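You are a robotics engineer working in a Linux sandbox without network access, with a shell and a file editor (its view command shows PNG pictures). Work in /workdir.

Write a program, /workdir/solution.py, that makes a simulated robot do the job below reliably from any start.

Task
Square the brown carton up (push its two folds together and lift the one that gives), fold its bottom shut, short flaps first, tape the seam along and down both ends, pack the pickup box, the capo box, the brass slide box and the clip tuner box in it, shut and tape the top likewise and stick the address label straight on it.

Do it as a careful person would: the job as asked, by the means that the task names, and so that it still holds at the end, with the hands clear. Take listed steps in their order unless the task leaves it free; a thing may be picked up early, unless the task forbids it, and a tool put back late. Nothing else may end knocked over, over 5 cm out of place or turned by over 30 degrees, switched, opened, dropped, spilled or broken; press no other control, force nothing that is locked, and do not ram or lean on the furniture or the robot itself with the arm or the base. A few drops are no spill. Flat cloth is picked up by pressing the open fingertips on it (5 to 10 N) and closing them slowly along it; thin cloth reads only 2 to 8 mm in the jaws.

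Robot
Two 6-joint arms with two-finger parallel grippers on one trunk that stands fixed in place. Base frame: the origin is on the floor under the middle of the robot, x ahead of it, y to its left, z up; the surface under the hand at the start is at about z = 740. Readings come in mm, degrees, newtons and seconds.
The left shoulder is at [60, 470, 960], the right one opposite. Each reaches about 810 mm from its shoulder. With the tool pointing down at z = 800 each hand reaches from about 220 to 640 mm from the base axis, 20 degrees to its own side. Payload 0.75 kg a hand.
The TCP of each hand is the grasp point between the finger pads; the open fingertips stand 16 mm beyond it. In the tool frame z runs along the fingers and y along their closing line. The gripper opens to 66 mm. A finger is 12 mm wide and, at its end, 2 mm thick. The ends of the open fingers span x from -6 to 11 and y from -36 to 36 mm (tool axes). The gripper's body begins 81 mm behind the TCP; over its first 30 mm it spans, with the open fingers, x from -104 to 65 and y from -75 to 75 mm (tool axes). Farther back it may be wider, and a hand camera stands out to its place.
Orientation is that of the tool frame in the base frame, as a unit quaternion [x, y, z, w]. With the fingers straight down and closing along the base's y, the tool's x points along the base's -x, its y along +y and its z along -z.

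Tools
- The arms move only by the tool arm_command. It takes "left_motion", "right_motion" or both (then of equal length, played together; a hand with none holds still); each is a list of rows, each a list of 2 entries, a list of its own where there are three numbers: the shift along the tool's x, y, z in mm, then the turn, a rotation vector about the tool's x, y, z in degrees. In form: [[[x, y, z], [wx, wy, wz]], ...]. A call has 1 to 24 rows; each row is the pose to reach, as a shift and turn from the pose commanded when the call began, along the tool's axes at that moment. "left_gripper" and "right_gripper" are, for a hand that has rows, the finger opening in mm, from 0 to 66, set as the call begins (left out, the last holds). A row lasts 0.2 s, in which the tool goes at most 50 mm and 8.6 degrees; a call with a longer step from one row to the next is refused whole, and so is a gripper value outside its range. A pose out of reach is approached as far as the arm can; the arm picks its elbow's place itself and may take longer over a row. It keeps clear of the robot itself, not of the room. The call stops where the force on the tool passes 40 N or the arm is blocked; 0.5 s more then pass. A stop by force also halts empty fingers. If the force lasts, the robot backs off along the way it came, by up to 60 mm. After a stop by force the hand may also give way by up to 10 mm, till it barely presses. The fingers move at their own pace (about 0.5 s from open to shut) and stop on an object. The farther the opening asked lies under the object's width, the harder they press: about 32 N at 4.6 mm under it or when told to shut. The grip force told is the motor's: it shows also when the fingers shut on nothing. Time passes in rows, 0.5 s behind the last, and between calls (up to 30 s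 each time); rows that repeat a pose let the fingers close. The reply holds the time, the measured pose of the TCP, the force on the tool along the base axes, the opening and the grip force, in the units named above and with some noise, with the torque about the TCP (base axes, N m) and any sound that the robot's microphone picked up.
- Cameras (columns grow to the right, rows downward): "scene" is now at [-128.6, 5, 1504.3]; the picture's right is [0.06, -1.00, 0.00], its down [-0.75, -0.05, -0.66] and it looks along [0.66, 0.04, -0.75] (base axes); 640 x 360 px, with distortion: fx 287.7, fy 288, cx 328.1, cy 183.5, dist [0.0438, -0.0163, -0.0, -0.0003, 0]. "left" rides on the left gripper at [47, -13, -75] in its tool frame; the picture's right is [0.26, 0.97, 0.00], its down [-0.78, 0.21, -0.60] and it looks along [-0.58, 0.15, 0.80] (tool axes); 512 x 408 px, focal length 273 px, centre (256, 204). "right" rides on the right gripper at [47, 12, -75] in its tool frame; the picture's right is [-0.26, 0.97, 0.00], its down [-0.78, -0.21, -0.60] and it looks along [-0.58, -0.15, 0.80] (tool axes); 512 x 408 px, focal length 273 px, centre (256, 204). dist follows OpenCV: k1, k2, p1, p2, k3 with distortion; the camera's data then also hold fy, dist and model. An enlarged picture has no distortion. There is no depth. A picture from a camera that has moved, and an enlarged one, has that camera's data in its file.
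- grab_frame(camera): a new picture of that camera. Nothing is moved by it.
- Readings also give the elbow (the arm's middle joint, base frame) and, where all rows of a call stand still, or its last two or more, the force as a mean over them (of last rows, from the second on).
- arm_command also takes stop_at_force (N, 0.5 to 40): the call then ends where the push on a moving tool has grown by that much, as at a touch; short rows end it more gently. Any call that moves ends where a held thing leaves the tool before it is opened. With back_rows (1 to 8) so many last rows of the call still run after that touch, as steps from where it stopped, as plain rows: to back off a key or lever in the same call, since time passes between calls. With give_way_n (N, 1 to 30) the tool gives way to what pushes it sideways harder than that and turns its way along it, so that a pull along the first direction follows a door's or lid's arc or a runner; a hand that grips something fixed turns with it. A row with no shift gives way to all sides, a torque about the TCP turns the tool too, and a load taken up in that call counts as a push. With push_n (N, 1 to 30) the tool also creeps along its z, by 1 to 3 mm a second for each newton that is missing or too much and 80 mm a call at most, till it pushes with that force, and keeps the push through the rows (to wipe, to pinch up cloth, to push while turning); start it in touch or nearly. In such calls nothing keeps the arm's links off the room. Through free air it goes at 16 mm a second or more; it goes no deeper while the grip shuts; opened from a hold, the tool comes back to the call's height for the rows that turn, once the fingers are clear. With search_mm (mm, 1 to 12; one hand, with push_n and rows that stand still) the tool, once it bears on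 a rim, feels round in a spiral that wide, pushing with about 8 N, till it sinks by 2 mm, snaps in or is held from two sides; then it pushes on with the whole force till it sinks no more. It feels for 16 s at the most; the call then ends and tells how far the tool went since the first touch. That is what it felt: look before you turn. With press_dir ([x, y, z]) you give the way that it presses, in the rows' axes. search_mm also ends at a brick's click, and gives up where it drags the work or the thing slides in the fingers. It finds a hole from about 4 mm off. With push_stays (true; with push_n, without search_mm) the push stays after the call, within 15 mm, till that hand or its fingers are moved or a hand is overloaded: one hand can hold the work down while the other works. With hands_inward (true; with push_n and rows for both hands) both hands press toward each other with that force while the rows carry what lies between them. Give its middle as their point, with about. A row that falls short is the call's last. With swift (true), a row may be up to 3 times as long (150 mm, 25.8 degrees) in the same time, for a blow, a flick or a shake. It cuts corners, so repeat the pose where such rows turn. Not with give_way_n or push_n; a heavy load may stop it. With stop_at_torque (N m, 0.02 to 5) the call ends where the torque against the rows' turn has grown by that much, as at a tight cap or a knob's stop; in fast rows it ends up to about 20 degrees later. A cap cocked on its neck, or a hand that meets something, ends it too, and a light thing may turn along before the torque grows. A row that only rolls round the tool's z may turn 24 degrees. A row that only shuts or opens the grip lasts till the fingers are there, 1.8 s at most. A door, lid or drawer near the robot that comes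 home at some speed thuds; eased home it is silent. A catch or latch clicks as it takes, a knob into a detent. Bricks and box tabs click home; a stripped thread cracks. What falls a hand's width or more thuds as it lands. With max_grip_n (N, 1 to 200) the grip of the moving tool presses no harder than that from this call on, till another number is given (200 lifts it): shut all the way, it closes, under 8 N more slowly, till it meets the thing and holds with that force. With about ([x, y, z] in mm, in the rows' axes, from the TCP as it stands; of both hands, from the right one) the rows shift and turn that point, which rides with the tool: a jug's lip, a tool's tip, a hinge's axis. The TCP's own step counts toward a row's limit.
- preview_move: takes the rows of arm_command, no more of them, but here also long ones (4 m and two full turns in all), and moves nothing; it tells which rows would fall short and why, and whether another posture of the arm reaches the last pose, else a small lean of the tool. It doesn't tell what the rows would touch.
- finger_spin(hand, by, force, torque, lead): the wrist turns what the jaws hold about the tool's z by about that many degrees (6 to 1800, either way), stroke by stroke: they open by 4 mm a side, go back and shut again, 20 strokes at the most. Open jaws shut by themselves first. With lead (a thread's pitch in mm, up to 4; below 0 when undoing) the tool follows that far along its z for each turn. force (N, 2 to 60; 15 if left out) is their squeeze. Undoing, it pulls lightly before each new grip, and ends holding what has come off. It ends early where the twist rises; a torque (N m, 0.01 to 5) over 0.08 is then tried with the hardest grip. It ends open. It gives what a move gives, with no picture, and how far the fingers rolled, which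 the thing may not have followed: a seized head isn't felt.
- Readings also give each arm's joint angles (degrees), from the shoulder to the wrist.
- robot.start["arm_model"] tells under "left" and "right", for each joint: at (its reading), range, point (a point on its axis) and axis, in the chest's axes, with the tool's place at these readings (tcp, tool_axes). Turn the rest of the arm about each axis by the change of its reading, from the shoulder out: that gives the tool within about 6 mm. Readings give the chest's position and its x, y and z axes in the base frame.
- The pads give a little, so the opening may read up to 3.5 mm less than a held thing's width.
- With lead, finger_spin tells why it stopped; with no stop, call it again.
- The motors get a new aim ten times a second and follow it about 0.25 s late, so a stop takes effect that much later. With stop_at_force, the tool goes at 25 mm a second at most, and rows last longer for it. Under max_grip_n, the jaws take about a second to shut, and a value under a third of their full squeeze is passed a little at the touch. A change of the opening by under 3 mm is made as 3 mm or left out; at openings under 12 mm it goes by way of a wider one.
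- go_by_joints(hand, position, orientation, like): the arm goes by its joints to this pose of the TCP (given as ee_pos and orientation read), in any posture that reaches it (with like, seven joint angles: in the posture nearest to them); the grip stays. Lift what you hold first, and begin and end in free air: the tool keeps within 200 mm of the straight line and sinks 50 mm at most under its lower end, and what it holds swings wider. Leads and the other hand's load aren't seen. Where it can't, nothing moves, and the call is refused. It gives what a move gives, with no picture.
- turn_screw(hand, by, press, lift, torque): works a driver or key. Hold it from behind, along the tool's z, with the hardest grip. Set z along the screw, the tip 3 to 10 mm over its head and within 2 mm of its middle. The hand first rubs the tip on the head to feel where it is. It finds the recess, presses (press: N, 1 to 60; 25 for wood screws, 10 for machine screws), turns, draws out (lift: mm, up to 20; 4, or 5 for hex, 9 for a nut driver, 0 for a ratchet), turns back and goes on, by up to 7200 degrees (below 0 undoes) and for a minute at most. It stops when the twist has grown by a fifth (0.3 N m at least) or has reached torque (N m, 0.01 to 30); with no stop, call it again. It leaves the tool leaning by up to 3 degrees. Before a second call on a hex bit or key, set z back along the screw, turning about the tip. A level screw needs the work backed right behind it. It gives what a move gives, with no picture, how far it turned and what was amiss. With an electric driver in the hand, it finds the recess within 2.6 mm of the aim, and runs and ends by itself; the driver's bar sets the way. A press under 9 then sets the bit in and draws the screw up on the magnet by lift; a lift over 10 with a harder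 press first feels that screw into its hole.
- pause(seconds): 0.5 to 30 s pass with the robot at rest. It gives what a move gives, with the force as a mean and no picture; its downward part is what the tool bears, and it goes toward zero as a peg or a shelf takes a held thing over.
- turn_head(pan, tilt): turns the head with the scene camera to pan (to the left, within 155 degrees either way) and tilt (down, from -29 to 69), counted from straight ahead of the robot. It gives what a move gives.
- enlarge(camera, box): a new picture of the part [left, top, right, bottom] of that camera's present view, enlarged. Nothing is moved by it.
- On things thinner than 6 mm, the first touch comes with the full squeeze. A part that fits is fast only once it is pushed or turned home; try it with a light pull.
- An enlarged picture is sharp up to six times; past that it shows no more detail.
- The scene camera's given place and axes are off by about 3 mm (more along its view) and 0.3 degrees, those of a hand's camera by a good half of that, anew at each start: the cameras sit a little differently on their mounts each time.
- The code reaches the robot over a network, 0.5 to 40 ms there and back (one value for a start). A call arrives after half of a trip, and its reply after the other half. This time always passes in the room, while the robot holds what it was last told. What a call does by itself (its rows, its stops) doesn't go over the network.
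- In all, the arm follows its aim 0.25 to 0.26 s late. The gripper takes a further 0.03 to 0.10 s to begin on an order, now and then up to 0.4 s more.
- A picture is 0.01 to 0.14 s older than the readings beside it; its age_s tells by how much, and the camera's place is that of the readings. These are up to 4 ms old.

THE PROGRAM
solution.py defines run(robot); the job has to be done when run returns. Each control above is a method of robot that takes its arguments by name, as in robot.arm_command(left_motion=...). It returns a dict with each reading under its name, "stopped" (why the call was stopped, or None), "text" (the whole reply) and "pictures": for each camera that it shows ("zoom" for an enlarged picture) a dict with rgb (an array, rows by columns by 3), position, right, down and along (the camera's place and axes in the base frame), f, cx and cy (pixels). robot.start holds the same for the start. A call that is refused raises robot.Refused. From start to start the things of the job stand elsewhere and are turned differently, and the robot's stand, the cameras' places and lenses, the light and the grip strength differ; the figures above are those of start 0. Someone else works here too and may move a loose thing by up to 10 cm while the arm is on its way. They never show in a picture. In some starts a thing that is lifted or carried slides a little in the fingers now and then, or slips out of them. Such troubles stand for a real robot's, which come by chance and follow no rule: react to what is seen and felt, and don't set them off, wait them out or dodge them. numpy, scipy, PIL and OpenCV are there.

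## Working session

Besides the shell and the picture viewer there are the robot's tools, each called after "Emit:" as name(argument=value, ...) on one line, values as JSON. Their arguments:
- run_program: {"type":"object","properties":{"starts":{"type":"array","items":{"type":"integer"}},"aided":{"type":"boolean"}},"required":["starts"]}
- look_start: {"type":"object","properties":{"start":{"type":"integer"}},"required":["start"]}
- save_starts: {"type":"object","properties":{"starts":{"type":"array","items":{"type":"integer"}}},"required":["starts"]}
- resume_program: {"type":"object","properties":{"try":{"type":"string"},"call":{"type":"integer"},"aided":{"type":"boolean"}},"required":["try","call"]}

Start 0 reads:
time_s: 0.0
left_ee_pos: [339.7, 244.2, 1033.4]
left_orientation: [0.001, 1.0, 0.006, -0.008]
left_force: [-0.1, 0.4, -0.6]
left_ft_torque: [0.0, 0.03, 0.02]
left_finger_gap: 66.0
left_gripper_force: 0.0
left_joint angles: [38.9, 1.0, 0.0, 93.9, 0.0, 86.3, 38.8]
left_elbow: [109.9, 429.2, 1259.0]
right_ee_pos: [281.0, -64.4, 1032.4]
right_orientation: [-0.003, 1.0, -0.009, -0.006]
right_force: [0.6, -0.4, 0.7]
right_ft_torque: [0.01, 0.01, 0.0]
right_finger_gap: 66.0
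right_gripper_force: 0.0
right_joint angles: [61.3, 21.9, 0.0, 65.1, 0.2, 94.3, 61.0]
right_elbow: [140.1, -323.1, 1216.0]
chest position: [0.0, -0.1, 960.1]
chest axes: [[1.0, 0.0, 0.0], [0.0, 1.0, 0.0], [0.0, 0.0, 1.0]]
head pan, tilt: [3.7, 48.4]
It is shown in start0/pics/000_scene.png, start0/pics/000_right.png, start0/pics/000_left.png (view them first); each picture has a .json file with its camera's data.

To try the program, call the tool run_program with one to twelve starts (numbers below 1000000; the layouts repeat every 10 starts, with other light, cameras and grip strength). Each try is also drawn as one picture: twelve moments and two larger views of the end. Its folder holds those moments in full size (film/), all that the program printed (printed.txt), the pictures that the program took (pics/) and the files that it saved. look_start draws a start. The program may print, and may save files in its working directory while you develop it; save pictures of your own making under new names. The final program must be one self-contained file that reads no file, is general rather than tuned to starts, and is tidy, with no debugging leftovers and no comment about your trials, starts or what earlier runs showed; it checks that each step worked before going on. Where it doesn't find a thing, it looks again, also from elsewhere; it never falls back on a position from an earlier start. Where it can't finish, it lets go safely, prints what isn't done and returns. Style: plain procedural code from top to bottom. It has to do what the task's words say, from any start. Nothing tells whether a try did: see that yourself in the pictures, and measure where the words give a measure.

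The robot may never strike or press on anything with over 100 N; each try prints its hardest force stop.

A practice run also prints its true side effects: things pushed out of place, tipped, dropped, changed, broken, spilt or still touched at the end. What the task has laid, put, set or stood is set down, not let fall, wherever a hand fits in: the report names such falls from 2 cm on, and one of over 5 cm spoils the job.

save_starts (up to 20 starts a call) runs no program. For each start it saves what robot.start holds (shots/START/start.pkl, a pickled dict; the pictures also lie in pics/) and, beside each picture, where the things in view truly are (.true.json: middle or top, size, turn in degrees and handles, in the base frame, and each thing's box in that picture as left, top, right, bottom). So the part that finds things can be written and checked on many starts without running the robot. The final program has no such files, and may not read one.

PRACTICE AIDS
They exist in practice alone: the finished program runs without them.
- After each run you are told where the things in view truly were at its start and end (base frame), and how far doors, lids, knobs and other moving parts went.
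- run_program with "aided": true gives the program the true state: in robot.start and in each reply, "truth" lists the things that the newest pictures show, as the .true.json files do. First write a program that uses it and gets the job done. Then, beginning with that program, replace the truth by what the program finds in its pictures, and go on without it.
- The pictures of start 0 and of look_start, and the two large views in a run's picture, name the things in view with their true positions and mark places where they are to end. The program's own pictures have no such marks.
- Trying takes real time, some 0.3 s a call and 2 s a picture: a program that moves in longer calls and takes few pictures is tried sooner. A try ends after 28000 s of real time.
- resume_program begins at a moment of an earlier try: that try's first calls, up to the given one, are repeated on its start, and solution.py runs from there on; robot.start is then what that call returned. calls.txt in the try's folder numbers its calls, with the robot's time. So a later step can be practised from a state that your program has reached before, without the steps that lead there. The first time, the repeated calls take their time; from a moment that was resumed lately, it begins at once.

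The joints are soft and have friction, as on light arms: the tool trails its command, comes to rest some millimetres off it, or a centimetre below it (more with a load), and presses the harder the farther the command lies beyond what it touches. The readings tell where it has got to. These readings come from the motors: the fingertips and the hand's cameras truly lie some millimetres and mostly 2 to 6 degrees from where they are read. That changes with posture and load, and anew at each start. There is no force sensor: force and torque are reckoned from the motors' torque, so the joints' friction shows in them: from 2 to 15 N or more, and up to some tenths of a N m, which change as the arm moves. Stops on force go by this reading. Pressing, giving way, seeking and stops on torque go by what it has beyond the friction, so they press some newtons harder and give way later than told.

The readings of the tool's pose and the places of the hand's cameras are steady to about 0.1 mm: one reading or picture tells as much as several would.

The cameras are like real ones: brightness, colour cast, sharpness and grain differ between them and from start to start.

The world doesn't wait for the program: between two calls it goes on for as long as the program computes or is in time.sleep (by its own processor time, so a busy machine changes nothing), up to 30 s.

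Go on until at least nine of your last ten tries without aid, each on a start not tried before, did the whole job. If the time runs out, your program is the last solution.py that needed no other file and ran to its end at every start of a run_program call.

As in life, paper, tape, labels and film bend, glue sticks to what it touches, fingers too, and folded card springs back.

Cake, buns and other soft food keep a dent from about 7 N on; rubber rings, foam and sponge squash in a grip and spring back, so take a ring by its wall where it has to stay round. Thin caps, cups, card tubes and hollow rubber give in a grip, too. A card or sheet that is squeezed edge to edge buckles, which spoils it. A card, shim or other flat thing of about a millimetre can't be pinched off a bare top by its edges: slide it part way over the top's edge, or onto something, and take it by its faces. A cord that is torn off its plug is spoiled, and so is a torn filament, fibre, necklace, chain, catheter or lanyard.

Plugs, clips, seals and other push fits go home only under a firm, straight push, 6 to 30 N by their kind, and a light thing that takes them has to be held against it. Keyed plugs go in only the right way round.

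```bash
cd /workdir; ls -laR . | head -50; cat start0/pics/*.json; nproc; free -g; python3 -V
```

```text
.:
total 16
drwxr-xr-x  4 agent agent 4096 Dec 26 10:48 .
drwxr-xr-x 22 root  root  4096 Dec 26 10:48 ..
drwxr-xr-x  2 agent agent 4096 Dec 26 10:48 pics
drwxr-xr-x  3 agent agent 4096 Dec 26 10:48 start0

./pics:
total 8
drwxr-xr-x 2 agent agent 4096 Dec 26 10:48 .
drwxr-xr-x 4 agent agent 4096 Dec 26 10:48 ..

./start0:
total 12
drwxr-xr-x 3 agent agent 4096 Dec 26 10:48 .
drwxr-xr-x 4 agent agent 4096 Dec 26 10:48 ..
drwxr-xr-x 2 agent agent 4096 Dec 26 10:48 pics

./start0/pics:
total 880
drwxr-xr-x 2 agent agent   4096 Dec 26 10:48 .
drwxr-xr-x 3 agent agent   4096 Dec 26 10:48 ..
-rw-r--r-- 1 agent agent    194 Jan  1  1970 000_left.json
-rw-r--r-- 1 agent agent 298372 Jan  1  1970 000_left.png
-rw-r--r-- 1 agent agent    198 Jan  1  1970 000_right.json
-rw-r--r-- 1 agent agent 269326 Jan  1  1970 000_right.png
-rw-r--r-- 1 agent agent    272 Jan  1  1970 000_scene.json
-rw-r--r-- 1 agent agent 307525 Jan  1  1970 000_scene.png
{"position": [293.0, 231.5, 1109.3], "right": [-0.2548, 0.9669, 0.0159], "down": [0.785, 0.1972, 0.5872], "along": [0.5647, 0.1621, -0.8093], "f": 272.9, "cx": 256.0, "cy": 204.0, "age_s": 0.04}{"position": [234.5, -51.5, 1108.5], "right": [0.2493, 0.9682, -0.0212], "down": [0.7845, -0.1891, 0.5907], "along": [0.5678, -0.1639, -0.8067], "f": 272.9, "cx": 256.0, "cy": 204.0, "age_s": 0.056}{"position": [-128.6, 5.0, 1504.3], "right": [0.0641, -0.9979, 0.0], "down": [-0.7457, -0.0479, -0.6645], "along": [0.6632, 0.0426, -0.7473], "f": 287.7, "cx": 328.1, "cy": 183.5, "fy": 288.0, "dist": [0.0438, -0.0163, -0.0, -0.0003, 0], "model": "radial", "age_s": 0.024}2
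               total        used        free      shared  buff/cache   available
Mem:               3           0           3           0           0           3
Swap:              0           0           0
Python 3.13.15
```

View /workdir/start0/pics/000_scene.png

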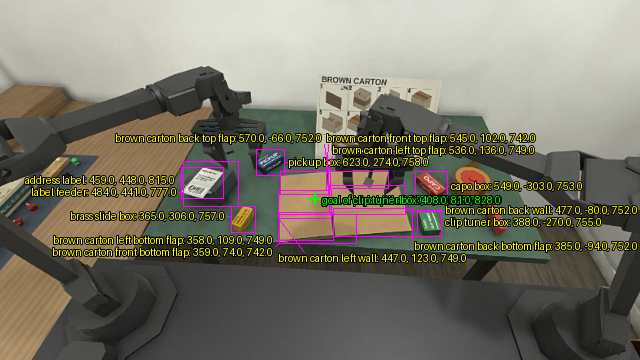

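View /workdir/start0/pics/000_right.png

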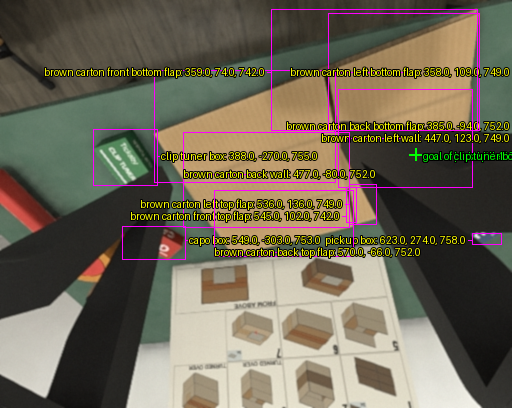

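View /workdir/start0/pics/000_left.png

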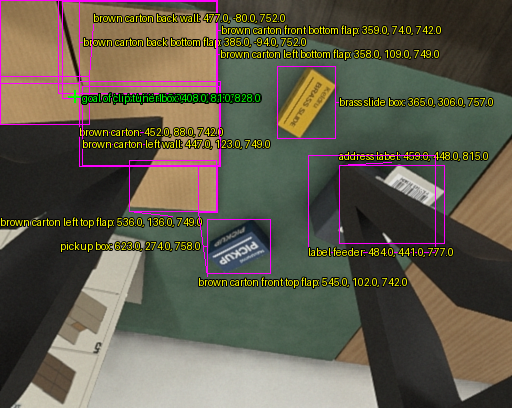

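Emit:
save_starts(starts=[0,1,2,3,4,5,6,7,8,9])

```text
shots/0: start.pkl, pics/000_scene.true.json, pics/000_right.true.json, pics/000_left.true.json
shots/1: start.pkl, pics/000_scene.true.json, pics/000_right.true.json, pics/000_left.true.json
shots/2: start.pkl, pics/000_scene.true.json, pics/000_right.true.json, pics/000_left.true.json
shots/3: start.pkl, pics/000_scene.true.json, pics/000_right.true.json, pics/000_left.true.json
shots/4: start.pkl, pics/000_scene.true.json, pics/000_right.true.json, pics/000_left.true.json
shots/5: start.pkl, pics/000_scene.true.json, pics/000_right.true.json, pics/000_left.true.json
shots/6: start.pkl, pics/000_scene.true.json, pics/000_right.true.json, pics/000_left.true.json
shots/7: start.pkl, pics/000_scene.true.json, pics/000_right.true.json, pics/000_left.true.json
shots/8: start.pkl, pics/000_scene.true.json, pics/000_right.true.json, pics/000_left.true.json
shots/9: start.pkl, pics/000_scene.true.json, pics/000_right.true.json, pics/000_left.true.json
```

```bash
cd /workdir; ls -R shots/0; python3 -c "
import json
d=json.load(open('shots/0/pics/000_scene.true.json'))
for x in (d if isinstance(d,list) else d.items()): print(x)
"; python3 -c "
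import pickle
d=pickle.load(open('shots/0/start.pkl','rb'))
for k,v in d.items():
    if k=='pictures':
        for c,p in v.items(): print(c,{kk:(vv.shape if kk=='rgb' else vv) for kk,vv in p.items()})
    else: print(k,':',v)
"
```

```text
shots/0:
pics
start.pkl

shots/0/pics:
000_left.json
000_left.png
000_left.true.json
000_right.json
000_right.png
000_right.true.json
000_scene.json
000_scene.png
000_scene.true.json
('time_s', 0.0)
('things', [{'name': 'brown carton', 'centre': [452.0, 88.0, 742.0], 'size': [240.0, 101.0, 4.0], 'yaw': -81.0, 'tilt': 0, 'foot_top_z': [740.0, 743.0]}, {'name': 'pickup box', 'centre': [623.0, 274.0, 758.0], 'size': [95.0, 54.0, 36.0], 'yaw': -42.0, 'tilt': 0, 'foot_top_z': [740.0, 776.0], 'box': [256, 149, 284, 175]}, {'name': 'brown carton inside', 'top': [408.0, 81.0, 828.0], 'size': [228.0, 158.0], 'yaw': -81.0}, {'name': 'capo box', 'centre': [549.0, -303.0, 753.0], 'size': [95.0, 50.0, 26.0], 'yaw': 36.0, 'tilt': 0, 'foot_top_z': [740.0, 766.0], 'box': [415, 171, 447, 200]}, {'name': 'brass slide box', 'centre': [365.0, 306.0, 757.0], 'size': [72.0, 34.0, 34.0], 'yaw': -17.0, 'tilt': 0, 'foot_top_z': [740.0, 774.0], 'box': [231, 206, 255, 232]}, {'name': 'clip tuner box', 'centre': [388.0, -270.0, 755.0], 'size': [68.0, 52.0, 30.0], 'yaw': 7.0, 'tilt': 0, 'foot_top_z': [740.0, 770.0], 'box': [417, 211, 441, 236]}, {'name': 'address label', 'centre': [459.0, 448.0, 815.0], 'size': [76.0, 114.0, 0.0], 'yaw': -105.0, 'tilt': 0, 'foot_top_z': [814.0, 816.0], 'box': [181, 167, 223, 198]}, {'name': 'brown carton back bottom flap', 'centre': [385.0, -94.0, 752.0], 'handles': [[356.0, -138.0, 752.0]], 'moves': 'turns', 'axis': [0.15, -0.99, 0.0], 'pivot': [427.0, -88.0, 752.0], 'now': 0.0, 'shut_open': [90.0, 0.0], 'box': [333, 208, 412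, 236]}, {'name': 'brown carton left bottom flap', 'centre': [358.0, 109.0, 749.0], 'handles': [[328.0, 77.0, 750.0]], 'moves': 'turns', 'axis': [0.15, -0.99, 0.03], 'pivot': [401.0, 116.0, 749.0], 'now': 0.0, 'shut_open': [90.0, 0.0], 'box': [279, 212, 333, 240]}, {'name': 'brown carton front bottom flap', 'centre': [359.0, 74.0, 742.0], 'handles': [[319.0, 107.0, 742.0]], 'moves': 'turns', 'axis': [-0.15, 0.99, 0.0], 'pivot': [402.0, 80.0, 742.0], 'now': 0.0, 'shut_open': [90.0, 0.0], 'box': [279, 214, 356, 243]}, {'name': 'brown carton left wall', 'centre': [447.0, 123.0, 749.0], 'moves': 'turns', 'axis': [-0.99, -0.15, 0.0], 'pivot': [459.0, 39.0, 750.0], 'now': 2.0, 'shut_open': [90.0, 0.0], 'box': [278, 190, 331, 218]}, {'name': 'brown carton back wall', 'centre': [477.0, -80.0, 752.0], 'moves': 'turns', 'axis': [-0.99, -0.15, 0.0], 'pivot': [495.0, -199.0, 750.0], 'now': 178.0, 'shut_open': [90.0, 0.0], 'box': [329, 185, 405, 214]}, {'name': 'label feeder', 'centre': [484.0, 441.0, 777.0], 'size': [120.0, 118.0, 75.0], 'yaw': -105.0, 'tilt': 0, 'foot_top_z': [740.0, 815.0], 'box': [183, 161, 238, 206]}, {'name': 'brown carton left top flap', 'centre': [536.0, 136.0, 749.0], 'handles': [[570.0, 141.0, 749.0]], 'moves': 'turns', 'axis': [-0.15, 0.99, -0.03], 'pivot': [493.0, 130.0, 749.0], 'now': 0.0, 'shut_open': [90.0, 0.0], 'box': [280, 171, 328, 194]}, {'name': 'brown carton front top flap', 'centre': [545.0, 102.0, 742.0], 'handles': [[579.0, 107.0, 742.0]], 'moves': 'turns', 'axis': [0.15, -0.99, 0.0], 'pivot': [502.0, 95.0, 742.0], 'now': 0.0, 'shut_open': [90.0, 0.0], 'box': [326, 173, 330, 190]}, {'name': 'brown carton back top flap', 'centre': [570.0, -66.0, 752.0], 'handles': [[605.0, -61.0, 752.0]], 'moves': 'turns', 'axis': [-0.15, 0.99, 0.0], 'pivot':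 [528.0, -72.0, 752.0], 'now': 0.0, 'shut_open': [90.0, 0.0], 'box': [328, 171, 388, 188]}])
stopped : None
text : time_s: 0.0
left_ee_pos: [339.7, 244.2, 1033.4]
left_orientation: [0.001, 1.0, 0.006, -0.008]
left_force: [-0.1, 0.4, -0.6]
left_ft_torque: [0.0, 0.03, 0.02]
left_finger_gap: 66.0
left_gripper_force: 0.0
left_joint angles: [38.9, 1.0, 0.0, 93.9, 0.0, 86.3, 38.8]
left_elbow: [109.9, 429.2, 1259.0]
right_ee_pos: [281.0, -64.4, 1032.4]
right_orientation: [-0.003, 1.0, -0.009, -0.006]
right_force: [0.6, -0.4, 0.7]
right_ft_torque: [0.01, 0.01, 0.0]
right_finger_gap: 66.0
right_gripper_force: 0.0
right_joint angles: [61.3, 21.9, 0.0, 65.1, 0.2, 94.3, 61.0]
right_elbow: [140.1, -323.1, 1216.0]
chest position: [0.0, -0.1, 960.1]
chest axes: [[1.0, 0.0, 0.0], [0.0, 1.0, 0.0], [0.0, 0.0, 1.0]]
head pan, tilt: [3.7, 48.4]
time_s : 0.0
left_ee_pos : [339.7, 244.2, 1033.4]
left_orientation : [0.001, 1.0, 0.006, -0.008]
left_force : [-0.1, 0.4, -0.6]
left_ft_torque : [0.0, 0.03, 0.02]
left_finger_gap : 66.0
left_gripper_force : 0.0
left_joint angles : [38.9, 1.0, 0.0, 93.9, 0.0, 86.3, 38.8]
left_elbow : [109.9, 429.2, 1259.0]
right_ee_pos : [281.0, -64.4, 1032.4]
right_orientation : [-0.003, 1.0, -0.009, -0.006]
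right_force : [0.6, -0.4, 0.7]
right_ft_torque : [0.01, 0.01, 0.0]
right_finger_gap : 66.0
right_gripper_force : 0.0
right_joint angles : [61.3, 21.9, 0.0, 65.1, 0.2, 94.3, 61.0]
right_elbow : [140.1, -323.1, 1216.0]
chest position : [0.0, -0.1, 960.1]
chest axes : [[1.0, 0.0, 0.0], [0.0, 1.0, 0.0], [0.0, 0.0, 1.0]]
head pan, tilt : [3.7, 48.4]
scene {'position': array([-128.6,    5. , 1504.3]), 'right': array([ 0.0641, -0.9979,  0.    ]), 'down': array([-0.7457, -0.0479, -0.6645]), 'along': array([ 0.6632,  0.0426, -0.7473]), 'f': 287.7, 'cx': 328.1, 'cy': 183.5, 'fy': 288.0, 'dist': array([ 0.0438, -0.0163, -0.    , -0.0003,  0.    ]), 'model': 'radial', 'age_s': 0.024, 'rgb': (360, 640, 3)}
right {'position': array([ 234.5,  -51.5, 1108.5]), 'right': array([ 0.2493,  0.9682, -0.0212]), 'down': array([ 0.7845, -0.1891,  0.5907]), 'along': array([ 0.5678, -0.1639, -0.8067]), 'f': 272.9, 'cx': 256.0, 'cy': 204.0, 'age_s': 0.056, 'rgb': (408, 512, 3)}
left {'position': array([ 293. ,  231.5, 1109.3]), 'right': array([-0.2548,  0.9669,  0.0159]), 'down': array([0.785 , 0.1972, 0.5872]), 'along': array([ 0.5647,  0.1621, -0.8093]), 'f': 272.9, 'cx': 256.0, 'cy': 204.0, 'age_s': 0.04, 'rgb': (408, 512, 3)}
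arm_model : {'left': {'at': [38.9, 0.98, 0.0, 93.92, 0.0, 86.25, 38.77], 'range': [[-175.0, 175.0], [-104.0, 70.0], [0.0, 0.0], [2.0, 178.0], [-175.0, 175.0], [-105.0, 126.0], [-175.0, 175.0]], 'point': [[60.0, 470.0, -48.0], [60.0, 470.0, 0.0], [60.0, 470.0, 0.0], [110.3, 429.4, 298.9], [265.4, 304.2, 281.9], [343.0, 241.7, 273.3], [341.3, 243.0, 168.6]], 'axis': [[0.0, 0.0, -1.0], [0.6279, 0.7783, 0.0], [0.0, 0.0, 0.0], [0.6279, 0.7783, 0.0], [-0.7754, 0.6256, 0.0854], [0.6279, 0.7783, 0.0], [0.0157, -0.0126, 0.9998]], 'slides': [False, False, False, False, False, False, False], 'tcp': [339.9, 244.2, 73.6], 'tool_axes': [[-0.9999, 0.0014, 0.0149], [0.0016, 0.9999, 0.0126], [-0.0149, 0.0126, -0.9998]]}, 'right': {'at': [61.35, 21.86, 0.0, 65.12, 0.17, 94.32, 60.98], 'range': [[-175.0, 175.0], [-104.0, 70.0], [0.0, 0.0], [2.0, 178.0], [-175.0, 175.0], [-105.0, 126.0], [-175.0, 175.0]], 'point': [[60.0, -470.0, -48.1], [60.0, -470.0, 0.0], [60.0, -470.0, 0.0], [140.1, -323.5, 256.3], [235.8, -148.2, 266.8], [283.7, -60.6, 272.1], [282.3, -62.5, 167.4]], 'axis': [[0.0, 0.0, 1.0], [-0.8776, 0.4795, 0.0], [0.0, 0.0, 0.0], [-0.8776, 0.4795, 0.0], [0.4788, 0.8763, 0.0527], [-0.8776, 0.4793, 0.0029], [-0.0134, -0.0185, -0.9997]], 'slides': [False, False, False, False, False, False, False], 'tcp': [281.1, -64.3, 72.4], 'tool_axes': [[-0.9999, -0.0057, 0.0127], [-0.006, 0.9998, -0.0185], [-0.0126, -0.0185, -0.9997]]}}
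```

```bash
cd /workdir; mkdir -p tmp; python3 -c "
import json
for s in range(10):
    d=json.load(open(f'shots/{s}/pics/000_scene.true.json'))
    print('---',s)
    for x in d['things']:
        x.pop('box',None)
        if 'moves' in x: print('   ',x['name'][13:],x['centre'],x['pivot'],x['axis'],x['now'])
        else: print(x['name'],x.get('centre',x.get('top')),x['size'],x['yaw'])
"
python3 -c "
import pickle, numpy as np
from PIL import Image
ims=[pickle.load(open(f'shots/{s}/start.pkl','rb'))['pictures']['scene']['rgb'] for s in range(10)]
rows=[np.hstack(ims[i:i+2]) for i in range(0,10,2)]
Image.fromarray(np.vstack(rows)).save('tmp/all.png')
"
```

```text
--- 0
brown carton [452.0, 88.0, 742.0] [240.0, 101.0, 4.0] -81.0
pickup box [623.0, 274.0, 758.0] [95.0, 54.0, 36.0] -42.0
brown carton inside [408.0, 81.0, 828.0] [228.0, 158.0] -81.0
capo box [549.0, -303.0, 753.0] [95.0, 50.0, 26.0] 36.0
brass slide box [365.0, 306.0, 757.0] [72.0, 34.0, 34.0] -17.0
clip tuner box [388.0, -270.0, 755.0] [68.0, 52.0, 30.0] 7.0
address label [459.0, 448.0, 815.0] [76.0, 114.0, 0.0] -105.0
    back bottom flap [385.0, -94.0, 752.0] [427.0, -88.0, 752.0] [0.15, -0.99, 0.0] 0.0
    left bottom flap [358.0, 109.0, 749.0] [401.0, 116.0, 749.0] [0.15, -0.99, 0.03] 0.0
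    front bottom flap [359.0, 74.0, 742.0] [402.0, 80.0, 742.0] [-0.15, 0.99, 0.0] 0.0
    left wall [447.0, 123.0, 749.0] [459.0, 39.0, 750.0] [-0.99, -0.15, 0.0] 2.0
    back wall [477.0, -80.0, 752.0] [495.0, -199.0, 750.0] [-0.99, -0.15, 0.0] 178.0
label feeder [484.0, 441.0, 777.0] [120.0, 118.0, 75.0] -105.0
    left top flap [536.0, 136.0, 749.0] [493.0, 130.0, 749.0] [-0.15, 0.99, -0.03] 0.0
    front top flap [545.0, 102.0, 742.0] [502.0, 95.0, 742.0] [0.15, -0.99, 0.0] 0.0
    back top flap [570.0, -66.0, 752.0] [528.0, -72.0, 752.0] [-0.15, 0.99, 0.0] 0.0
--- 1
pickup box [364.0, 333.0, 758.0] [95.0, 54.0, 36.0] -177.0
brown carton inside [355.0, 149.0, 828.0] [228.0, 158.0] -119.0
capo box [449.0, -220.0, 753.0] [95.0, 50.0, 26.0] 6.0
brass slide box [232.0, 295.0, 757.0] [72.0, 34.0, 34.0] -11.0
clip tuner box [233.0, -230.0, 755.0] [68.0, 52.0, 30.0] -13.0
address label [399.0, 473.0, 815.0] [76.0, 114.0, 0.0] -66.0
    back wall [313.0, -21.0, 752.0] [256.0, -127.0, 750.0] [-0.88, 0.48, 0.0] 178.0
    back bottom flap [230.0, 24.0, 752.0] [268.0, 3.0, 752.0] [-0.48, -0.88, 0.0] 0.0
    back top flap [395.0, -66.0, 752.0] [357.0, -45.0, 752.0] [0.48, 0.88, 0.0] 0.0
label feeder [422.0, 483.0, 777.0] [120.0, 118.0, 75.0] -66.0
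    front bottom flap [312.0, 173.0, 742.0] [350.0, 152.0, 742.0] [0.48, 0.88, 0.0] 0.0
    left bottom flap [332.0, 202.0, 749.0] [370.0, 181.0, 749.0] [-0.48, -0.88, 0.03] 0.0
    left wall [411.0, 159.0, 749.0] [370.0, 84.0, 750.0] [-0.88, 0.48, 0.0] 2.0
    front top flap [477.0, 83.0, 742.0] [439.0, 104.0, 742.0] [-0.48, -0.88, 0.0] 0.0
    left top flap [490.0, 116.0, 749.0] [452.0, 136.0, 749.0] [0.48, 0.88, -0.03] 0.0
carton leaflet [708.0, 25.0, 873.0] [420.0, 193.0, 265.0] -88.0
--- 2
brown carton [420.0, 71.0, 742.0] [240.0, 101.0, 4.0] -101.0
pickup box [352.0, 341.0, 758.0] [95.0, 54.0, 36.0] -58.0
brown carton inside [377.0, 80.0, 828.0] [228.0, 158.0] -101.0
capo box [453.0, -356.0, 753.0] [95.0, 50.0, 26.0] -169.0
brass slide box [680.0, 151.0, 757.0] [72.0, 34.0, 34.0] -177.0
clip tuner box [350.0, -270.0, 755.0] [68.0, 52.0, 30.0] -77.0
address label [565.0, 333.0, 815.0] [76.0, 114.0, 0.0] -66.0
    back bottom flap [297.0, -78.0, 752.0] [339.0, -86.0, 752.0] [-0.18, -0.98, 0.0] 0.0
    back wall [389.0, -96.0, 752.0] [367.0, -214.0, 750.0] [-0.98, 0.18, 0.0] 178.0
    front bottom flap [328.0, 89.0, 742.0] [371.0, 81.0, 742.0] [0.18, 0.98, 0.0] 0.0
    left bottom flap [339.0, 122.0, 749.0] [381.0, 114.0, 749.0] [-0.18, -0.98, 0.03] 0.0
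label feeder [589.0, 344.0, 777.0] [120.0, 118.0, 75.0] -66.0
    back top flap [481.0, -113.0, 752.0] [439.0, -105.0, 752.0] [0.18, 0.98, 0.0] 0.0
    left wall [427.0, 106.0, 749.0] [411.0, 22.0, 750.0] [-0.98, 0.18, 0.0] 2.0
    front top flap [513.0, 54.0, 742.0] [470.0, 62.0, 742.0] [-0.18, -0.98, 0.0] 0.0
    left top flap [515.0, 89.0, 749.0] [473.0, 97.0, 749.0] [0.18, 0.98, -0.03] 0.0
--- 3
brown carton [440.0, 135.0, 742.0] [240.0, 101.0, 4.0] -90.0
pickup box [465.0, 320.0, 758.0] [95.0, 54.0, 36.0] -2.0
brown carton inside [395.0, 135.0, 828.0] [228.0, 158.0] -90.0
capo box [465.0, -218.0, 753.0] [95.0, 50.0, 26.0] 2.0
brass slide box [353.0, 358.0, 757.0] [72.0, 34.0, 34.0] -42.0
clip tuner box [340.0, -225.0, 755.0] [68.0, 52.0, 30.0] 4.0
address label [475.0, 440.0, 815.0] [76.0, 114.0, 0.0] -90.0
    back bottom flap [346.0, -35.0, 752.0] [389.0, -35.0, 752.0] [0.0, -1.0, 0.0] 0.0
    back wall [440.0, -35.0, 752.0] [440.0, -155.0, 750.0] [-1.0, 0.0, 0.0] 178.0
label feeder [501.0, 440.0, 777.0] [120.0, 118.0, 75.0] -90.0
    left bottom flap [350.0, 170.0, 749.0] [393.0, 170.0, 749.0] [0.0, -1.0, 0.03] 0.0
    left wall [440.0, 170.0, 749.0] [440.0, 85.0, 750.0] [-1.0, 0.0, 0.0] 2.0
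    back top flap [534.0, -35.0, 752.0] [491.0, -35.0, 752.0] [0.0, 1.0, 0.0] 0.0
    front bottom flap [346.0, 135.0, 742.0] [389.0, 135.0, 742.0] [0.0, 1.0, 0.0] 0.0
    left top flap [530.0, 170.0, 749.0] [487.0, 170.0, 749.0] [0.0, 1.0, -0.03] 0.0
    front top flap [534.0, 135.0, 742.0] [491.0, 135.0, 742.0] [0.0, -1.0, 0.0] 0.0
--- 4
brown carton [371.0, 101.0, 742.0] [240.0, 101.0, 4.0] -91.0
pickup box [402.0, 328.0, 758.0] [95.0, 54.0, 36.0] -13.0
brown carton inside [326.0, 102.0, 828.0] [228.0, 158.0] -91.0
capo box [461.0, -228.0, 753.0] [95.0, 50.0, 26.0] 4.0
brass slide box [346.0, 428.0, 757.0] [72.0, 34.0, 34.0] 152.0
clip tuner box [343.0, -226.0, 755.0] [68.0, 52.0, 30.0] 158.0
address label [558.0, 421.0, 815.0] [76.0, 114.0, 0.0] -121.0
    back wall [368.0, -68.0, 752.0] [365.0, -188.0, 750.0] [-1.0, 0.02, 0.0] 178.0
    back bottom flap [274.0, -67.0, 752.0] [317.0, -68.0, 752.0] [-0.02, -1.0, 0.0] 0.0
    back top flap [461.0, -70.0, 752.0] [418.0, -69.0, 752.0] [0.02, 1.0, 0.0] 0.0
    front bottom flap [277.0, 103.0, 742.0] [320.0, 102.0, 742.0] [0.02, 1.0, 0.0] 0.0
    left wall [371.0, 137.0, 749.0] [370.0, 52.0, 750.0] [-1.0, 0.02, 0.0] 2.0
    left bottom flap [281.0, 138.0, 749.0] [325.0, 137.0, 749.0] [-0.02, -1.0, 0.03] 0.0
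    front top flap [465.0, 100.0, 742.0] [421.0, 100.0, 742.0] [-0.02, -1.0, 0.0] 0.0
    left top flap [461.0, 135.0, 749.0] [418.0, 136.0, 749.0] [0.02, 1.0, -0.03] 0.0
label feeder [581.0, 408.0, 777.0] [120.0, 118.0, 75.0] -121.0
--- 5
brown carton [490.0, 135.0, 742.0] [240.0, 101.0, 4.0] -90.0
pickup box [515.0, 320.0, 758.0] [95.0, 54.0, 36.0] -2.0
brown carton inside [445.0, 135.0, 828.0] [228.0, 158.0] -90.0
capo box [515.0, -218.0, 753.0] [95.0, 50.0, 26.0] 2.0
brass slide box [379.0, 356.0, 757.0] [72.0, 34.0, 34.0] -10.0
clip tuner box [390.0, -225.0, 755.0] [68.0, 52.0, 30.0] 4.0
address label [525.0, 440.0, 815.0] [76.0, 114.0, 0.0] -90.0
    back bottom flap [396.0, -35.0, 752.0] [439.0, -35.0, 752.0] [0.0, -1.0, 0.0] 0.0
label feeder [551.0, 440.0, 777.0] [120.0, 118.0, 75.0] -90.0
    back wall [490.0, -35.0, 752.0] [490.0, -155.0, 750.0] [-1.0, 0.0, 0.0] 178.0
    front bottom flap [396.0, 135.0, 742.0] [439.0, 135.0, 742.0] [0.0, 1.0, 0.0] 0.0
    left bottom flap [400.0, 170.0, 749.0] [443.0, 170.0, 749.0] [0.0, -1.0, 0.03] 0.0
    left wall [490.0, 170.0, 749.0] [490.0, 85.0, 750.0] [-1.0, 0.0, 0.0] 2.0
    back top flap [584.0, -35.0, 752.0] [541.0, -35.0, 752.0] [0.0, 1.0, 0.0] 0.0
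    left top flap [580.0, 170.0, 749.0] [537.0, 170.0, 749.0] [0.0, 1.0, -0.03] 0.0
    front top flap [584.0, 135.0, 742.0] [541.0, 135.0, 742.0] [0.0, -1.0, 0.0] 0.0
--- 6
brown carton [476.0, 102.0, 742.0] [240.0, 101.0, 4.0] -96.0
pickup box [508.0, 316.0, 758.0] [95.0, 54.0, 36.0] 30.0
brown carton inside [432.0, 107.0, 828.0] [228.0, 158.0] -96.0
capo box [403.0, -223.0, 753.0] [95.0, 50.0, 26.0] -11.0
brass slide box [394.0, 286.0, 757.0] [72.0, 34.0, 34.0] -25.0
clip tuner box [306.0, -239.0, 755.0] [68.0, 52.0, 30.0] -98.0
address label [440.0, 471.0, 815.0] [76.0, 114.0, 0.0] -74.0
    left bottom flap [390.0, 147.0, 749.0] [433.0, 142.0, 749.0] [-0.1, -0.99, 0.03] 0.0
    left wall [480.0, 137.0, 749.0] [471.0, 53.0, 750.0] [-0.99, 0.1, 0.0] 2.0
    front bottom flap [383.0, 112.0, 742.0] [426.0, 108.0, 742.0] [0.1, 0.99, 0.0] 0.0
label feeder [465.0, 478.0, 777.0] [120.0, 118.0, 75.0] -74.0
    back bottom flap [366.0, -57.0, 752.0] [409.0, -61.0, 752.0] [-0.1, -0.99, 0.0] 0.0
    left top flap [569.0, 128.0, 749.0] [526.0, 133.0, 749.0] [0.1, 0.99, -0.03] 0.0
    back wall [459.0, -67.0, 752.0] [447.0, -186.0, 750.0] [-0.99, 0.1, 0.0] 178.0
    front top flap [570.0, 93.0, 742.0] [527.0, 97.0, 742.0] [-0.1, -0.99, 0.0] 0.0
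    back top flap [552.0, -76.0, 752.0] [509.0, -72.0, 752.0] [0.1, 0.99, 0.0] 0.0
--- 7
brown carton [390.0, 135.0, 742.0] [240.0, 101.0, 4.0] -90.0
pickup box [314.0, 406.0, 758.0] [95.0, 54.0, 36.0] -5.0
brown carton inside [345.0, 135.0, 828.0] [228.0, 158.0] -90.0
capo box [415.0, -218.0, 753.0] [95.0, 50.0, 26.0] 2.0
brass slide box [384.0, 296.0, 757.0] [72.0, 34.0, 34.0] 150.0
clip tuner box [290.0, -225.0, 755.0] [68.0, 52.0, 30.0] 4.0
address label [425.0, 440.0, 815.0] [76.0, 114.0, 0.0] -90.0
    back bottom flap [296.0, -35.0, 752.0] [339.0, -35.0, 752.0] [0.0, -1.0, 0.0] 0.0
    back wall [390.0, -35.0, 752.0] [390.0, -155.0, 750.0] [-1.0, 0.0, 0.0] 178.0
label feeder [451.0, 440.0, 777.0] [120.0, 118.0, 75.0] -90.0
    front bottom flap [296.0, 135.0, 742.0] [339.0, 135.0, 742.0] [0.0, 1.0, 0.0] 0.0
    left bottom flap [300.0, 170.0, 749.0] [343.0, 170.0, 749.0] [0.0, -1.0, 0.03] 0.0
    back top flap [484.0, -35.0, 752.0] [441.0, -35.0, 752.0] [0.0, 1.0, 0.0] 0.0
    left wall [390.0, 170.0, 749.0] [390.0, 85.0, 750.0] [-1.0, 0.0, 0.0] 2.0
    left top flap [480.0, 170.0, 749.0] [437.0, 170.0, 749.0] [0.0, 1.0, -0.03] 0.0
    front top flap [484.0, 135.0, 742.0] [441.0, 135.0, 742.0] [0.0, -1.0, 0.0] 0.0
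--- 8
brown carton [340.0, 135.0, 742.0] [240.0, 101.0, 4.0] -90.0
pickup box [365.0, 320.0, 758.0] [95.0, 54.0, 36.0] -2.0
brown carton inside [295.0, 135.0, 828.0] [228.0, 158.0] -90.0
capo box [365.0, -218.0, 753.0] [95.0, 50.0, 26.0] 2.0
brass slide box [241.0, 356.0, 757.0] [72.0, 34.0, 34.0] -155.0
clip tuner box [240.0, -225.0, 755.0] [68.0, 52.0, 30.0] 4.0
address label [375.0, 440.0, 815.0] [76.0, 114.0, 0.0] -90.0
    back wall [340.0, -35.0, 752.0] [340.0, -155.0, 750.0] [-1.0, 0.0, 0.0] 178.0
    back top flap [434.0, -35.0, 752.0] [391.0, -35.0, 752.0] [0.0, 1.0, 0.0] 0.0
    back bottom flap [246.0, -35.0, 752.0] [289.0, -35.0, 752.0] [0.0, -1.0, 0.0] 0.0
label feeder [401.0, 440.0, 777.0] [120.0, 118.0, 75.0] -90.0
    front top flap [434.0, 135.0, 742.0] [391.0, 135.0, 742.0] [0.0, -1.0, 0.0] 0.0
    left wall [340.0, 170.0, 749.0] [340.0, 85.0, 750.0] [-1.0, 0.0, 0.0] 2.0
    front bottom flap [246.0, 135.0, 742.0] [289.0, 135.0, 742.0] [0.0, 1.0, 0.0] 0.0
    left top flap [430.0, 170.0, 749.0] [387.0, 170.0, 749.0] [0.0, 1.0, -0.03] 0.0
    left bottom flap [250.0, 170.0, 749.0] [293.0, 170.0, 749.0] [0.0, -1.0, 0.03] 0.0
--- 9
brown carton [427.0, 97.0, 742.0] [240.0, 101.0, 4.0] -90.0
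pickup box [424.0, 334.0, 758.0] [95.0, 54.0, 36.0] 10.0
brown carton inside [382.0, 98.0, 828.0] [228.0, 158.0] -90.0
capo box [505.0, -227.0, 753.0] [95.0, 50.0, 26.0] 5.0
brass slide box [317.0, 352.0, 757.0] [72.0, 34.0, 34.0] 159.0
clip tuner box [310.0, -243.0, 755.0] [68.0, 52.0, 30.0] -8.0
address label [582.0, 398.0, 815.0] [76.0, 114.0, 0.0] -91.0
    back bottom flap [331.0, -72.0, 752.0] [374.0, -72.0, 752.0] [-0.01, -1.0, 0.0] 0.0
    back wall [425.0, -73.0, 752.0] [424.0, -193.0, 750.0] [-1.0, 0.01, 0.0] 178.0
    back top flap [519.0, -74.0, 752.0] [476.0, -73.0, 752.0] [0.01, 1.0, 0.0] 0.0
    left wall [427.0, 132.0, 749.0] [426.0, 47.0, 750.0] [-1.0, 0.01, 0.0] 2.0
    left bottom flap [337.0, 133.0, 749.0] [380.0, 133.0, 749.0] [-0.01, -1.0, 0.03] 0.0
    front bottom flap [333.0, 98.0, 742.0] [376.0, 98.0, 742.0] [0.01, 1.0, 0.0] 0.0
    left top flap [517.0, 132.0, 749.0] [474.0, 132.0, 749.0] [0.01, 1.0, -0.03] 0.0
label feeder [608.0, 398.0, 777.0] [120.0, 118.0, 75.0] -91.0
    front top flap [520.0, 96.0, 742.0] [477.0, 97.0, 742.0] [-0.01, -1.0, 0.0] 0.0
```

View /workdir/tmp/all.png

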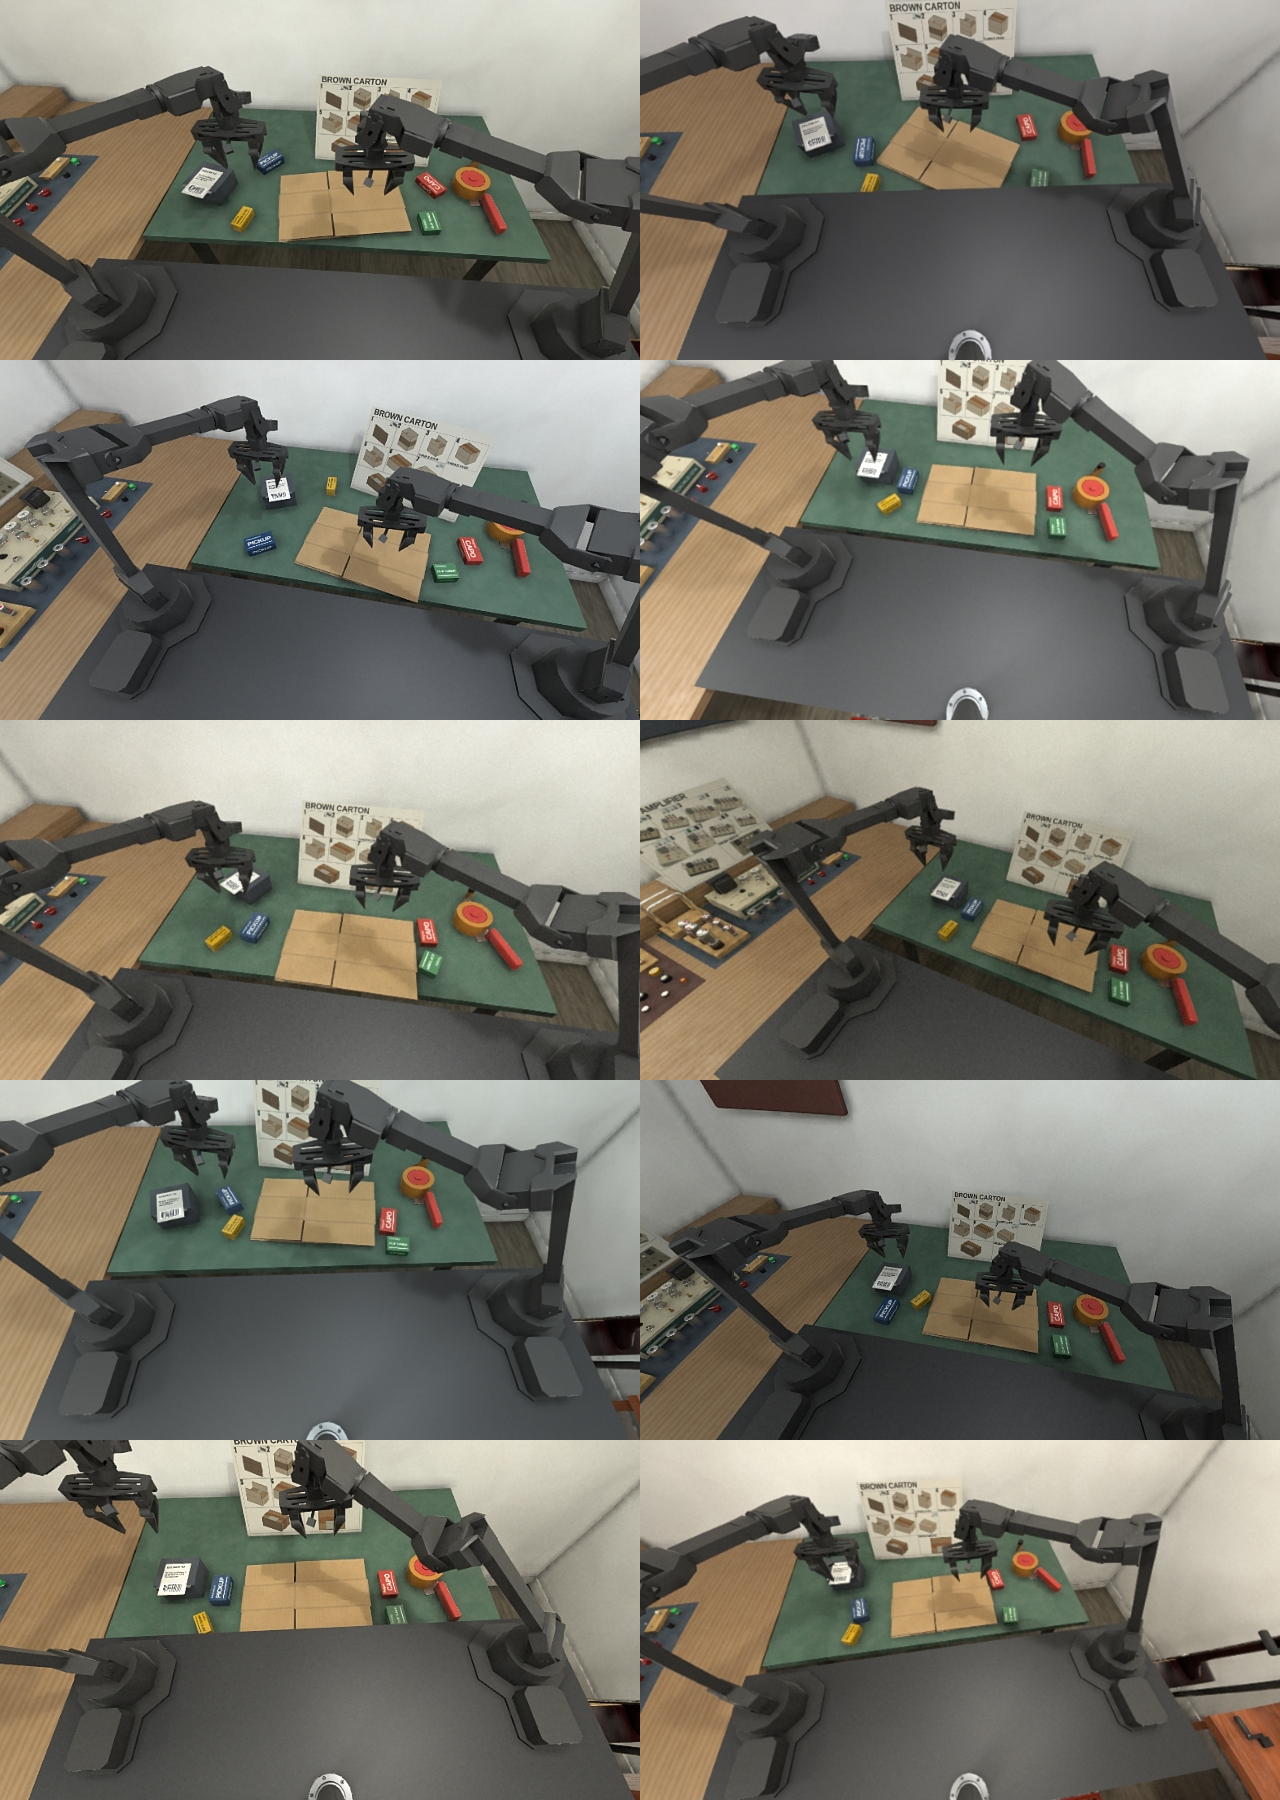

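```bash
cd /workdir; cat > solution.py <<'EOF'
import numpy as np, os, sys
from scipy.spatial.transform import Rotation as Rot
def run(robot):
    print(os.getcwd(), os.listdir('.'), __file__)
    print([m for m in dir(robot) if not m.startswith('_')])
    r = robot.go_by_joints(hand='right', position=[300,-450,1100], orientation=[0,1,0,0]); print(r['text'])
    r = robot.go_by_joints(hand='left', position=[300,450,1100], orientation=[0,1,0,0]); print(r['text'])
    r = robot.grab_frame(camera='scene'); print(r['text'])
    print(r.get('truth'))
    for box in ([315,70,445,170],[315,70,380,125],[370,70,445,125],[315,105,380,165],[370,105,445,165],[440,150,530,245],[170,150,250,215],[270,160,420,250]):
        r = robot.enlarge(camera='scene', box=box); print(r['text'], r['pictures']['zoom']['rgb'].shape)
EOF
```

```text
(no output)
```

Emit:
run_program(starts=[0], aided=true)

```text
start 0: the program ran to its end; ended at 4 s after 11 calls; force stops 0; side effects: none; picture: runs/002_start0/film.png
truly, at the start (base frame, mm): brown carton middle [452.0, 88.0, 742.0], turned -81.0 degrees; pickup box middle [623.0, 274.0, 758.0], turned -42.0 degrees; brown carton inside top [408.0, 81.0, 828.0], turned -81.0 degrees; capo box middle [549.0, -303.0, 753.0], turned 36.0 degrees; brass slide box middle [365.0, 306.0, 757.0], turned -17.0 degrees; clip tuner box middle [388.0, -270.0, 755.0], turned 7.0 degrees; address label middle [459.0, 448.0, 815.0], turned -105.0 degrees; brown carton back bottom flap middle [385.0, -94.0, 752.0], turned to 0.0 degrees (shut 90.0, open 0.0); brown carton left bottom flap middle [358.0, 109.0, 749.0], turned to 0.0 degrees (shut 90.0, open 0.0); brown carton front bottom flap middle [359.0, 74.0, 742.0],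 turned to 0.0 degrees (shut 90.0, open 0.0); brown carton left wall middle [447.0, 123.0, 749.0], turned to 2.0 degrees (shut 90.0, open 0.0); brown carton back wall middle [477.0, -80.0, 752.0], turned to 178.0 degrees (shut 90.0, open 0.0); label feeder middle [484.0, 441.0, 777.0], turned -105.0 degrees; brown carton left top flap middle [536.0, 136.0, 749.0], turned to 0.0 degrees (shut 90.0, open 0.0); brown carton front top flap middle [545.0, 102.0, 742.0], turned to 0.0 degrees (shut 90.0, open 0.0); brown carton back top flap middle [570.0, -66.0, 752.0], turned to 0.0 degrees (shut 90.0, open 0.0)
truly, at the end (base frame, mm): brown carton middle [452.0, 88.0, 742.0], turned -81.0 degrees; pickup box middle [623.0, 274.0, 758.0], turned -42.0 degrees; brown carton inside top [408.0, 81.0, 828.0], turned -81.0 degrees; capo box middle [549.0, -303.0, 753.0], turned 36.0 degrees; brass slide box middle [365.0, 306.0, 757.0], turned -17.0 degrees; clip tuner box middle [388.0, -270.0, 755.0], turned 7.0 degrees; address label middle [459.0, 448.0, 815.0], turned -105.0 degrees; label feeder middle [484.0, 441.0, 777.0], turned -105.0 degrees; red tape gun middle [516.0, -443.0, 769.0], turned 5.0 degrees
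truly, parts that move: brown carton back bottom flap turns from 90 (shut) to 0 (open) degrees: 0 at the start, 0 to 0 on the way, 0 at the end; brown carton left bottom flap turns from 90 (shut) to 0 (open) degrees: 0 at the start, 0 to 0 on the way, 0 at the end; brown carton front bottom flap turns from 90 (shut) to 0 (open) degrees: 0 at the start, 0 to 0 on the way, 0 at the end; brown carton left wall turns from 90 (shut) to 0 (open) degrees: 2 at the start, 2 to 2 on the way, 2 at the end; brown carton back wall turns from 90 (shut) to 0 (open) degrees: 178 at the start, 178 to 178 on the way, 178 at the end; brown carton left top flap turns from 90 (shut) to 0 (open) degrees: 0 at the start, 0 to 0 on the way, 0 at the end; brown carton front top flap turns from 90 (shut) to 0 (open) degrees: 0 at the start, 0 to 0 on the way, 0 at the end; brown carton back top flap turns from 90 (shut) to 0 (open) degrees: 0 at the start, 0 to 0 on the way, 0 at the end
t: [3.7, 48.4]
time_s: 3.2
left_ee_pos: [301.8, 448.3, 1096.2]
left_orientation: [0.001, 1.0, 0.0, -0.006]
left_force: [5.6, -1.1, 2.9]
left_ft_torque: [-0.09, -0.05, 0.11]
left_finger_gap: 66.0
left_gripper_force: 0.1
left_joint angles: [5.1, -21.1, 0.0, 104.4, 0.1, 97.4, 4.9]
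left_elbow: [8.0, 474.9, 1261.0]
right_ee_pos: [301.5, -448.4, 1095.9]
right_orientation: [-0.003, 1.0, 0.001, -0.008]
right_force: [4.5, 1.8, 3.6]
right_ft_torque: [0.01, -0.04, -0.08]
right_finger_gap: 66.0
right_gripper_force: 0.0
right_joint angles: [5.1, -21.1, 0.0, 104.5, 0.1, 97.5, 4.7]
right_elbow: [8.0, -475.0, 1261.0]
chest position: [0.0, -0.1, 960.1]
chest axes: [[1.0, 0.0, 0.0], [0.0, 1.0, 0.0], [0.0, 0.0, 1.0]]
head pan, tilt: [3.7, 48.4]
taken
[{'name': 'brown carton', 'centre': [452.0, 88.0, 742.0], 'size': [240.0, 101.0, 4.0], 'yaw': -81.0, 'tilt': 0, 'foot_top_z': [740.0, 743.0]}, {'name': 'pickup box', 'centre': [623.0, 274.0, 758.0], 'size': [95.0, 54.0, 36.0], 'yaw': -42.0, 'tilt': 0, 'foot_top_z': [740.0, 776.0]}, {'name': 'brown carton inside', 'top': [408.0, 81.0, 828.0], 'size': [228.0, 158.0], 'yaw': -81.0}, {'name': 'capo box', 'centre': [549.0, -303.0, 753.0], 'size': [95.0, 50.0, 26.0], 'yaw': 36.0, 'tilt': 0, 'foot_top_z': [740.0, 766.0]}, {'name': 'brass slide box', 'centre': [365.0, 306.0, 757.0], 'size': [72.0, 34.0, 34.0], 'yaw': -17.0, 'tilt': 0, 'foot_top_z': [740.0, 774.0]}, {'name': 'clip tuner box', 'centre': [388.0, -270.0, 755.0], 'size': [68.0, 52.0, 30.0], 'yaw': 7.0, 'tilt': 0, 'foot_top_z': [740.0, 770.0]}, {'name': 'address label', 'centre': [459.0, 448.0, 815.0], 'size': [76.0, 114.0, 0.0], 'yaw': -105.0, 'tilt': 0, 'foot_top_z': [814.0, 816.0]}, {'name': 'label feeder', 'centre': [484.0, 441.0, 777.0], 'size': [120.0, 118.0, 75.0], 'yaw': -105.0, 'tilt': 0, 'foot_top_z': [740.0, 815.0]}, {'name': 'red tape gun', 'centre': [516.0, -443.0, 769.0], 'size': [307.0, 125.0, 58.0], 'yaw': 5.0, 'tilt': 0, 'foot_top_z': [740.0, 798.0], 'handles': [[424.0, -468.0, 769.0]]}]
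3.61 times; it has an f, cx and cy of its own (358, 640, 3)
6.59 times; it has an f, cx and cy of its own (358, 640, 3)
6.56 times; it has an f, cx and cy of its own (358, 640, 3)
6.00 times; it has an f, cx and cy of its own (358, 640, 3)
6.00 times; it has an f, cx and cy of its own (358, 640, 3)
3.80 times; it has an f, cx and cy of its own (358, 640, 3)
5.54 times; it has an f, cx and cy of its own (358, 640, 3)
3.99 times; it has an f, cx and cy of its own (358, 640, 3)
```

```bash
cd /workdir; ls -R runs/002_start0; head -5 runs/002_start0/printed.txt; cat runs/002_start0/calls.txt; cd runs/002_start0/pics; python3 -c "
from PIL import Image; import numpy as np, glob
fs=sorted(glob.glob('*zoom*.png')); print(fs)
ims=[np.array(Image.open(f)) for f in fs]
Image.fromarray(np.vstack([np.hstack(ims[i:i+2]) for i in range(0,8,2)])).save('/workdir/tmp/a.png')
"
```

```text
runs/002_start0:
calls.txt
film
film.png
pics
printed.txt
solution.py

runs/002_start0/film:
00_0s.png
01_0s.png
02_0s.png
03_3s.png
04_3s.png
05_3s.png
06_3s.png
07_3s.png
08_3s.png
09_4s.png
10_4s.png
11_4s.png

runs/002_start0/pics:
000_left.json
000_left.png
000_right.json
000_right.png
000_scene.json
000_scene.png
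003_scene.json
003_scene.png
004_zoom.json
004_zoom.png
005_zoom.json
005_zoom.png
006_zoom.json
006_zoom.png
007_zoom.json
007_zoom.png
008_zoom.json
008_zoom.png
009_zoom.json
009_zoom.png
010_zoom.json
010_zoom.png
011_zoom.json
011_zoom.png
/workdir/runs/002_start0 ['.link', 'solution.py', 'printed.txt', 'pics'] solution.py
['Refused', 'start']
time_s: 1.9
left_ee_pos: [340.0, 243.9, 1033.4]
left_orientation: [0.001, 1.0, 0.005, -0.007]
1 1.9 s go_by_joints
2 3.2 s go_by_joints
3 3.3 s grab_frame
4 3.3 s enlarge
5 3.4 s enlarge
6 3.4 s enlarge
7 3.5 s enlarge
8 3.5 s enlarge
9 3.5 s enlarge
10 3.6 s enlarge
11 3.6 s enlarge
['004_zoom.png', '005_zoom.png', '006_zoom.png', '007_zoom.png', '008_zoom.png', '009_zoom.png', '010_zoom.png', '011_zoom.png']
```

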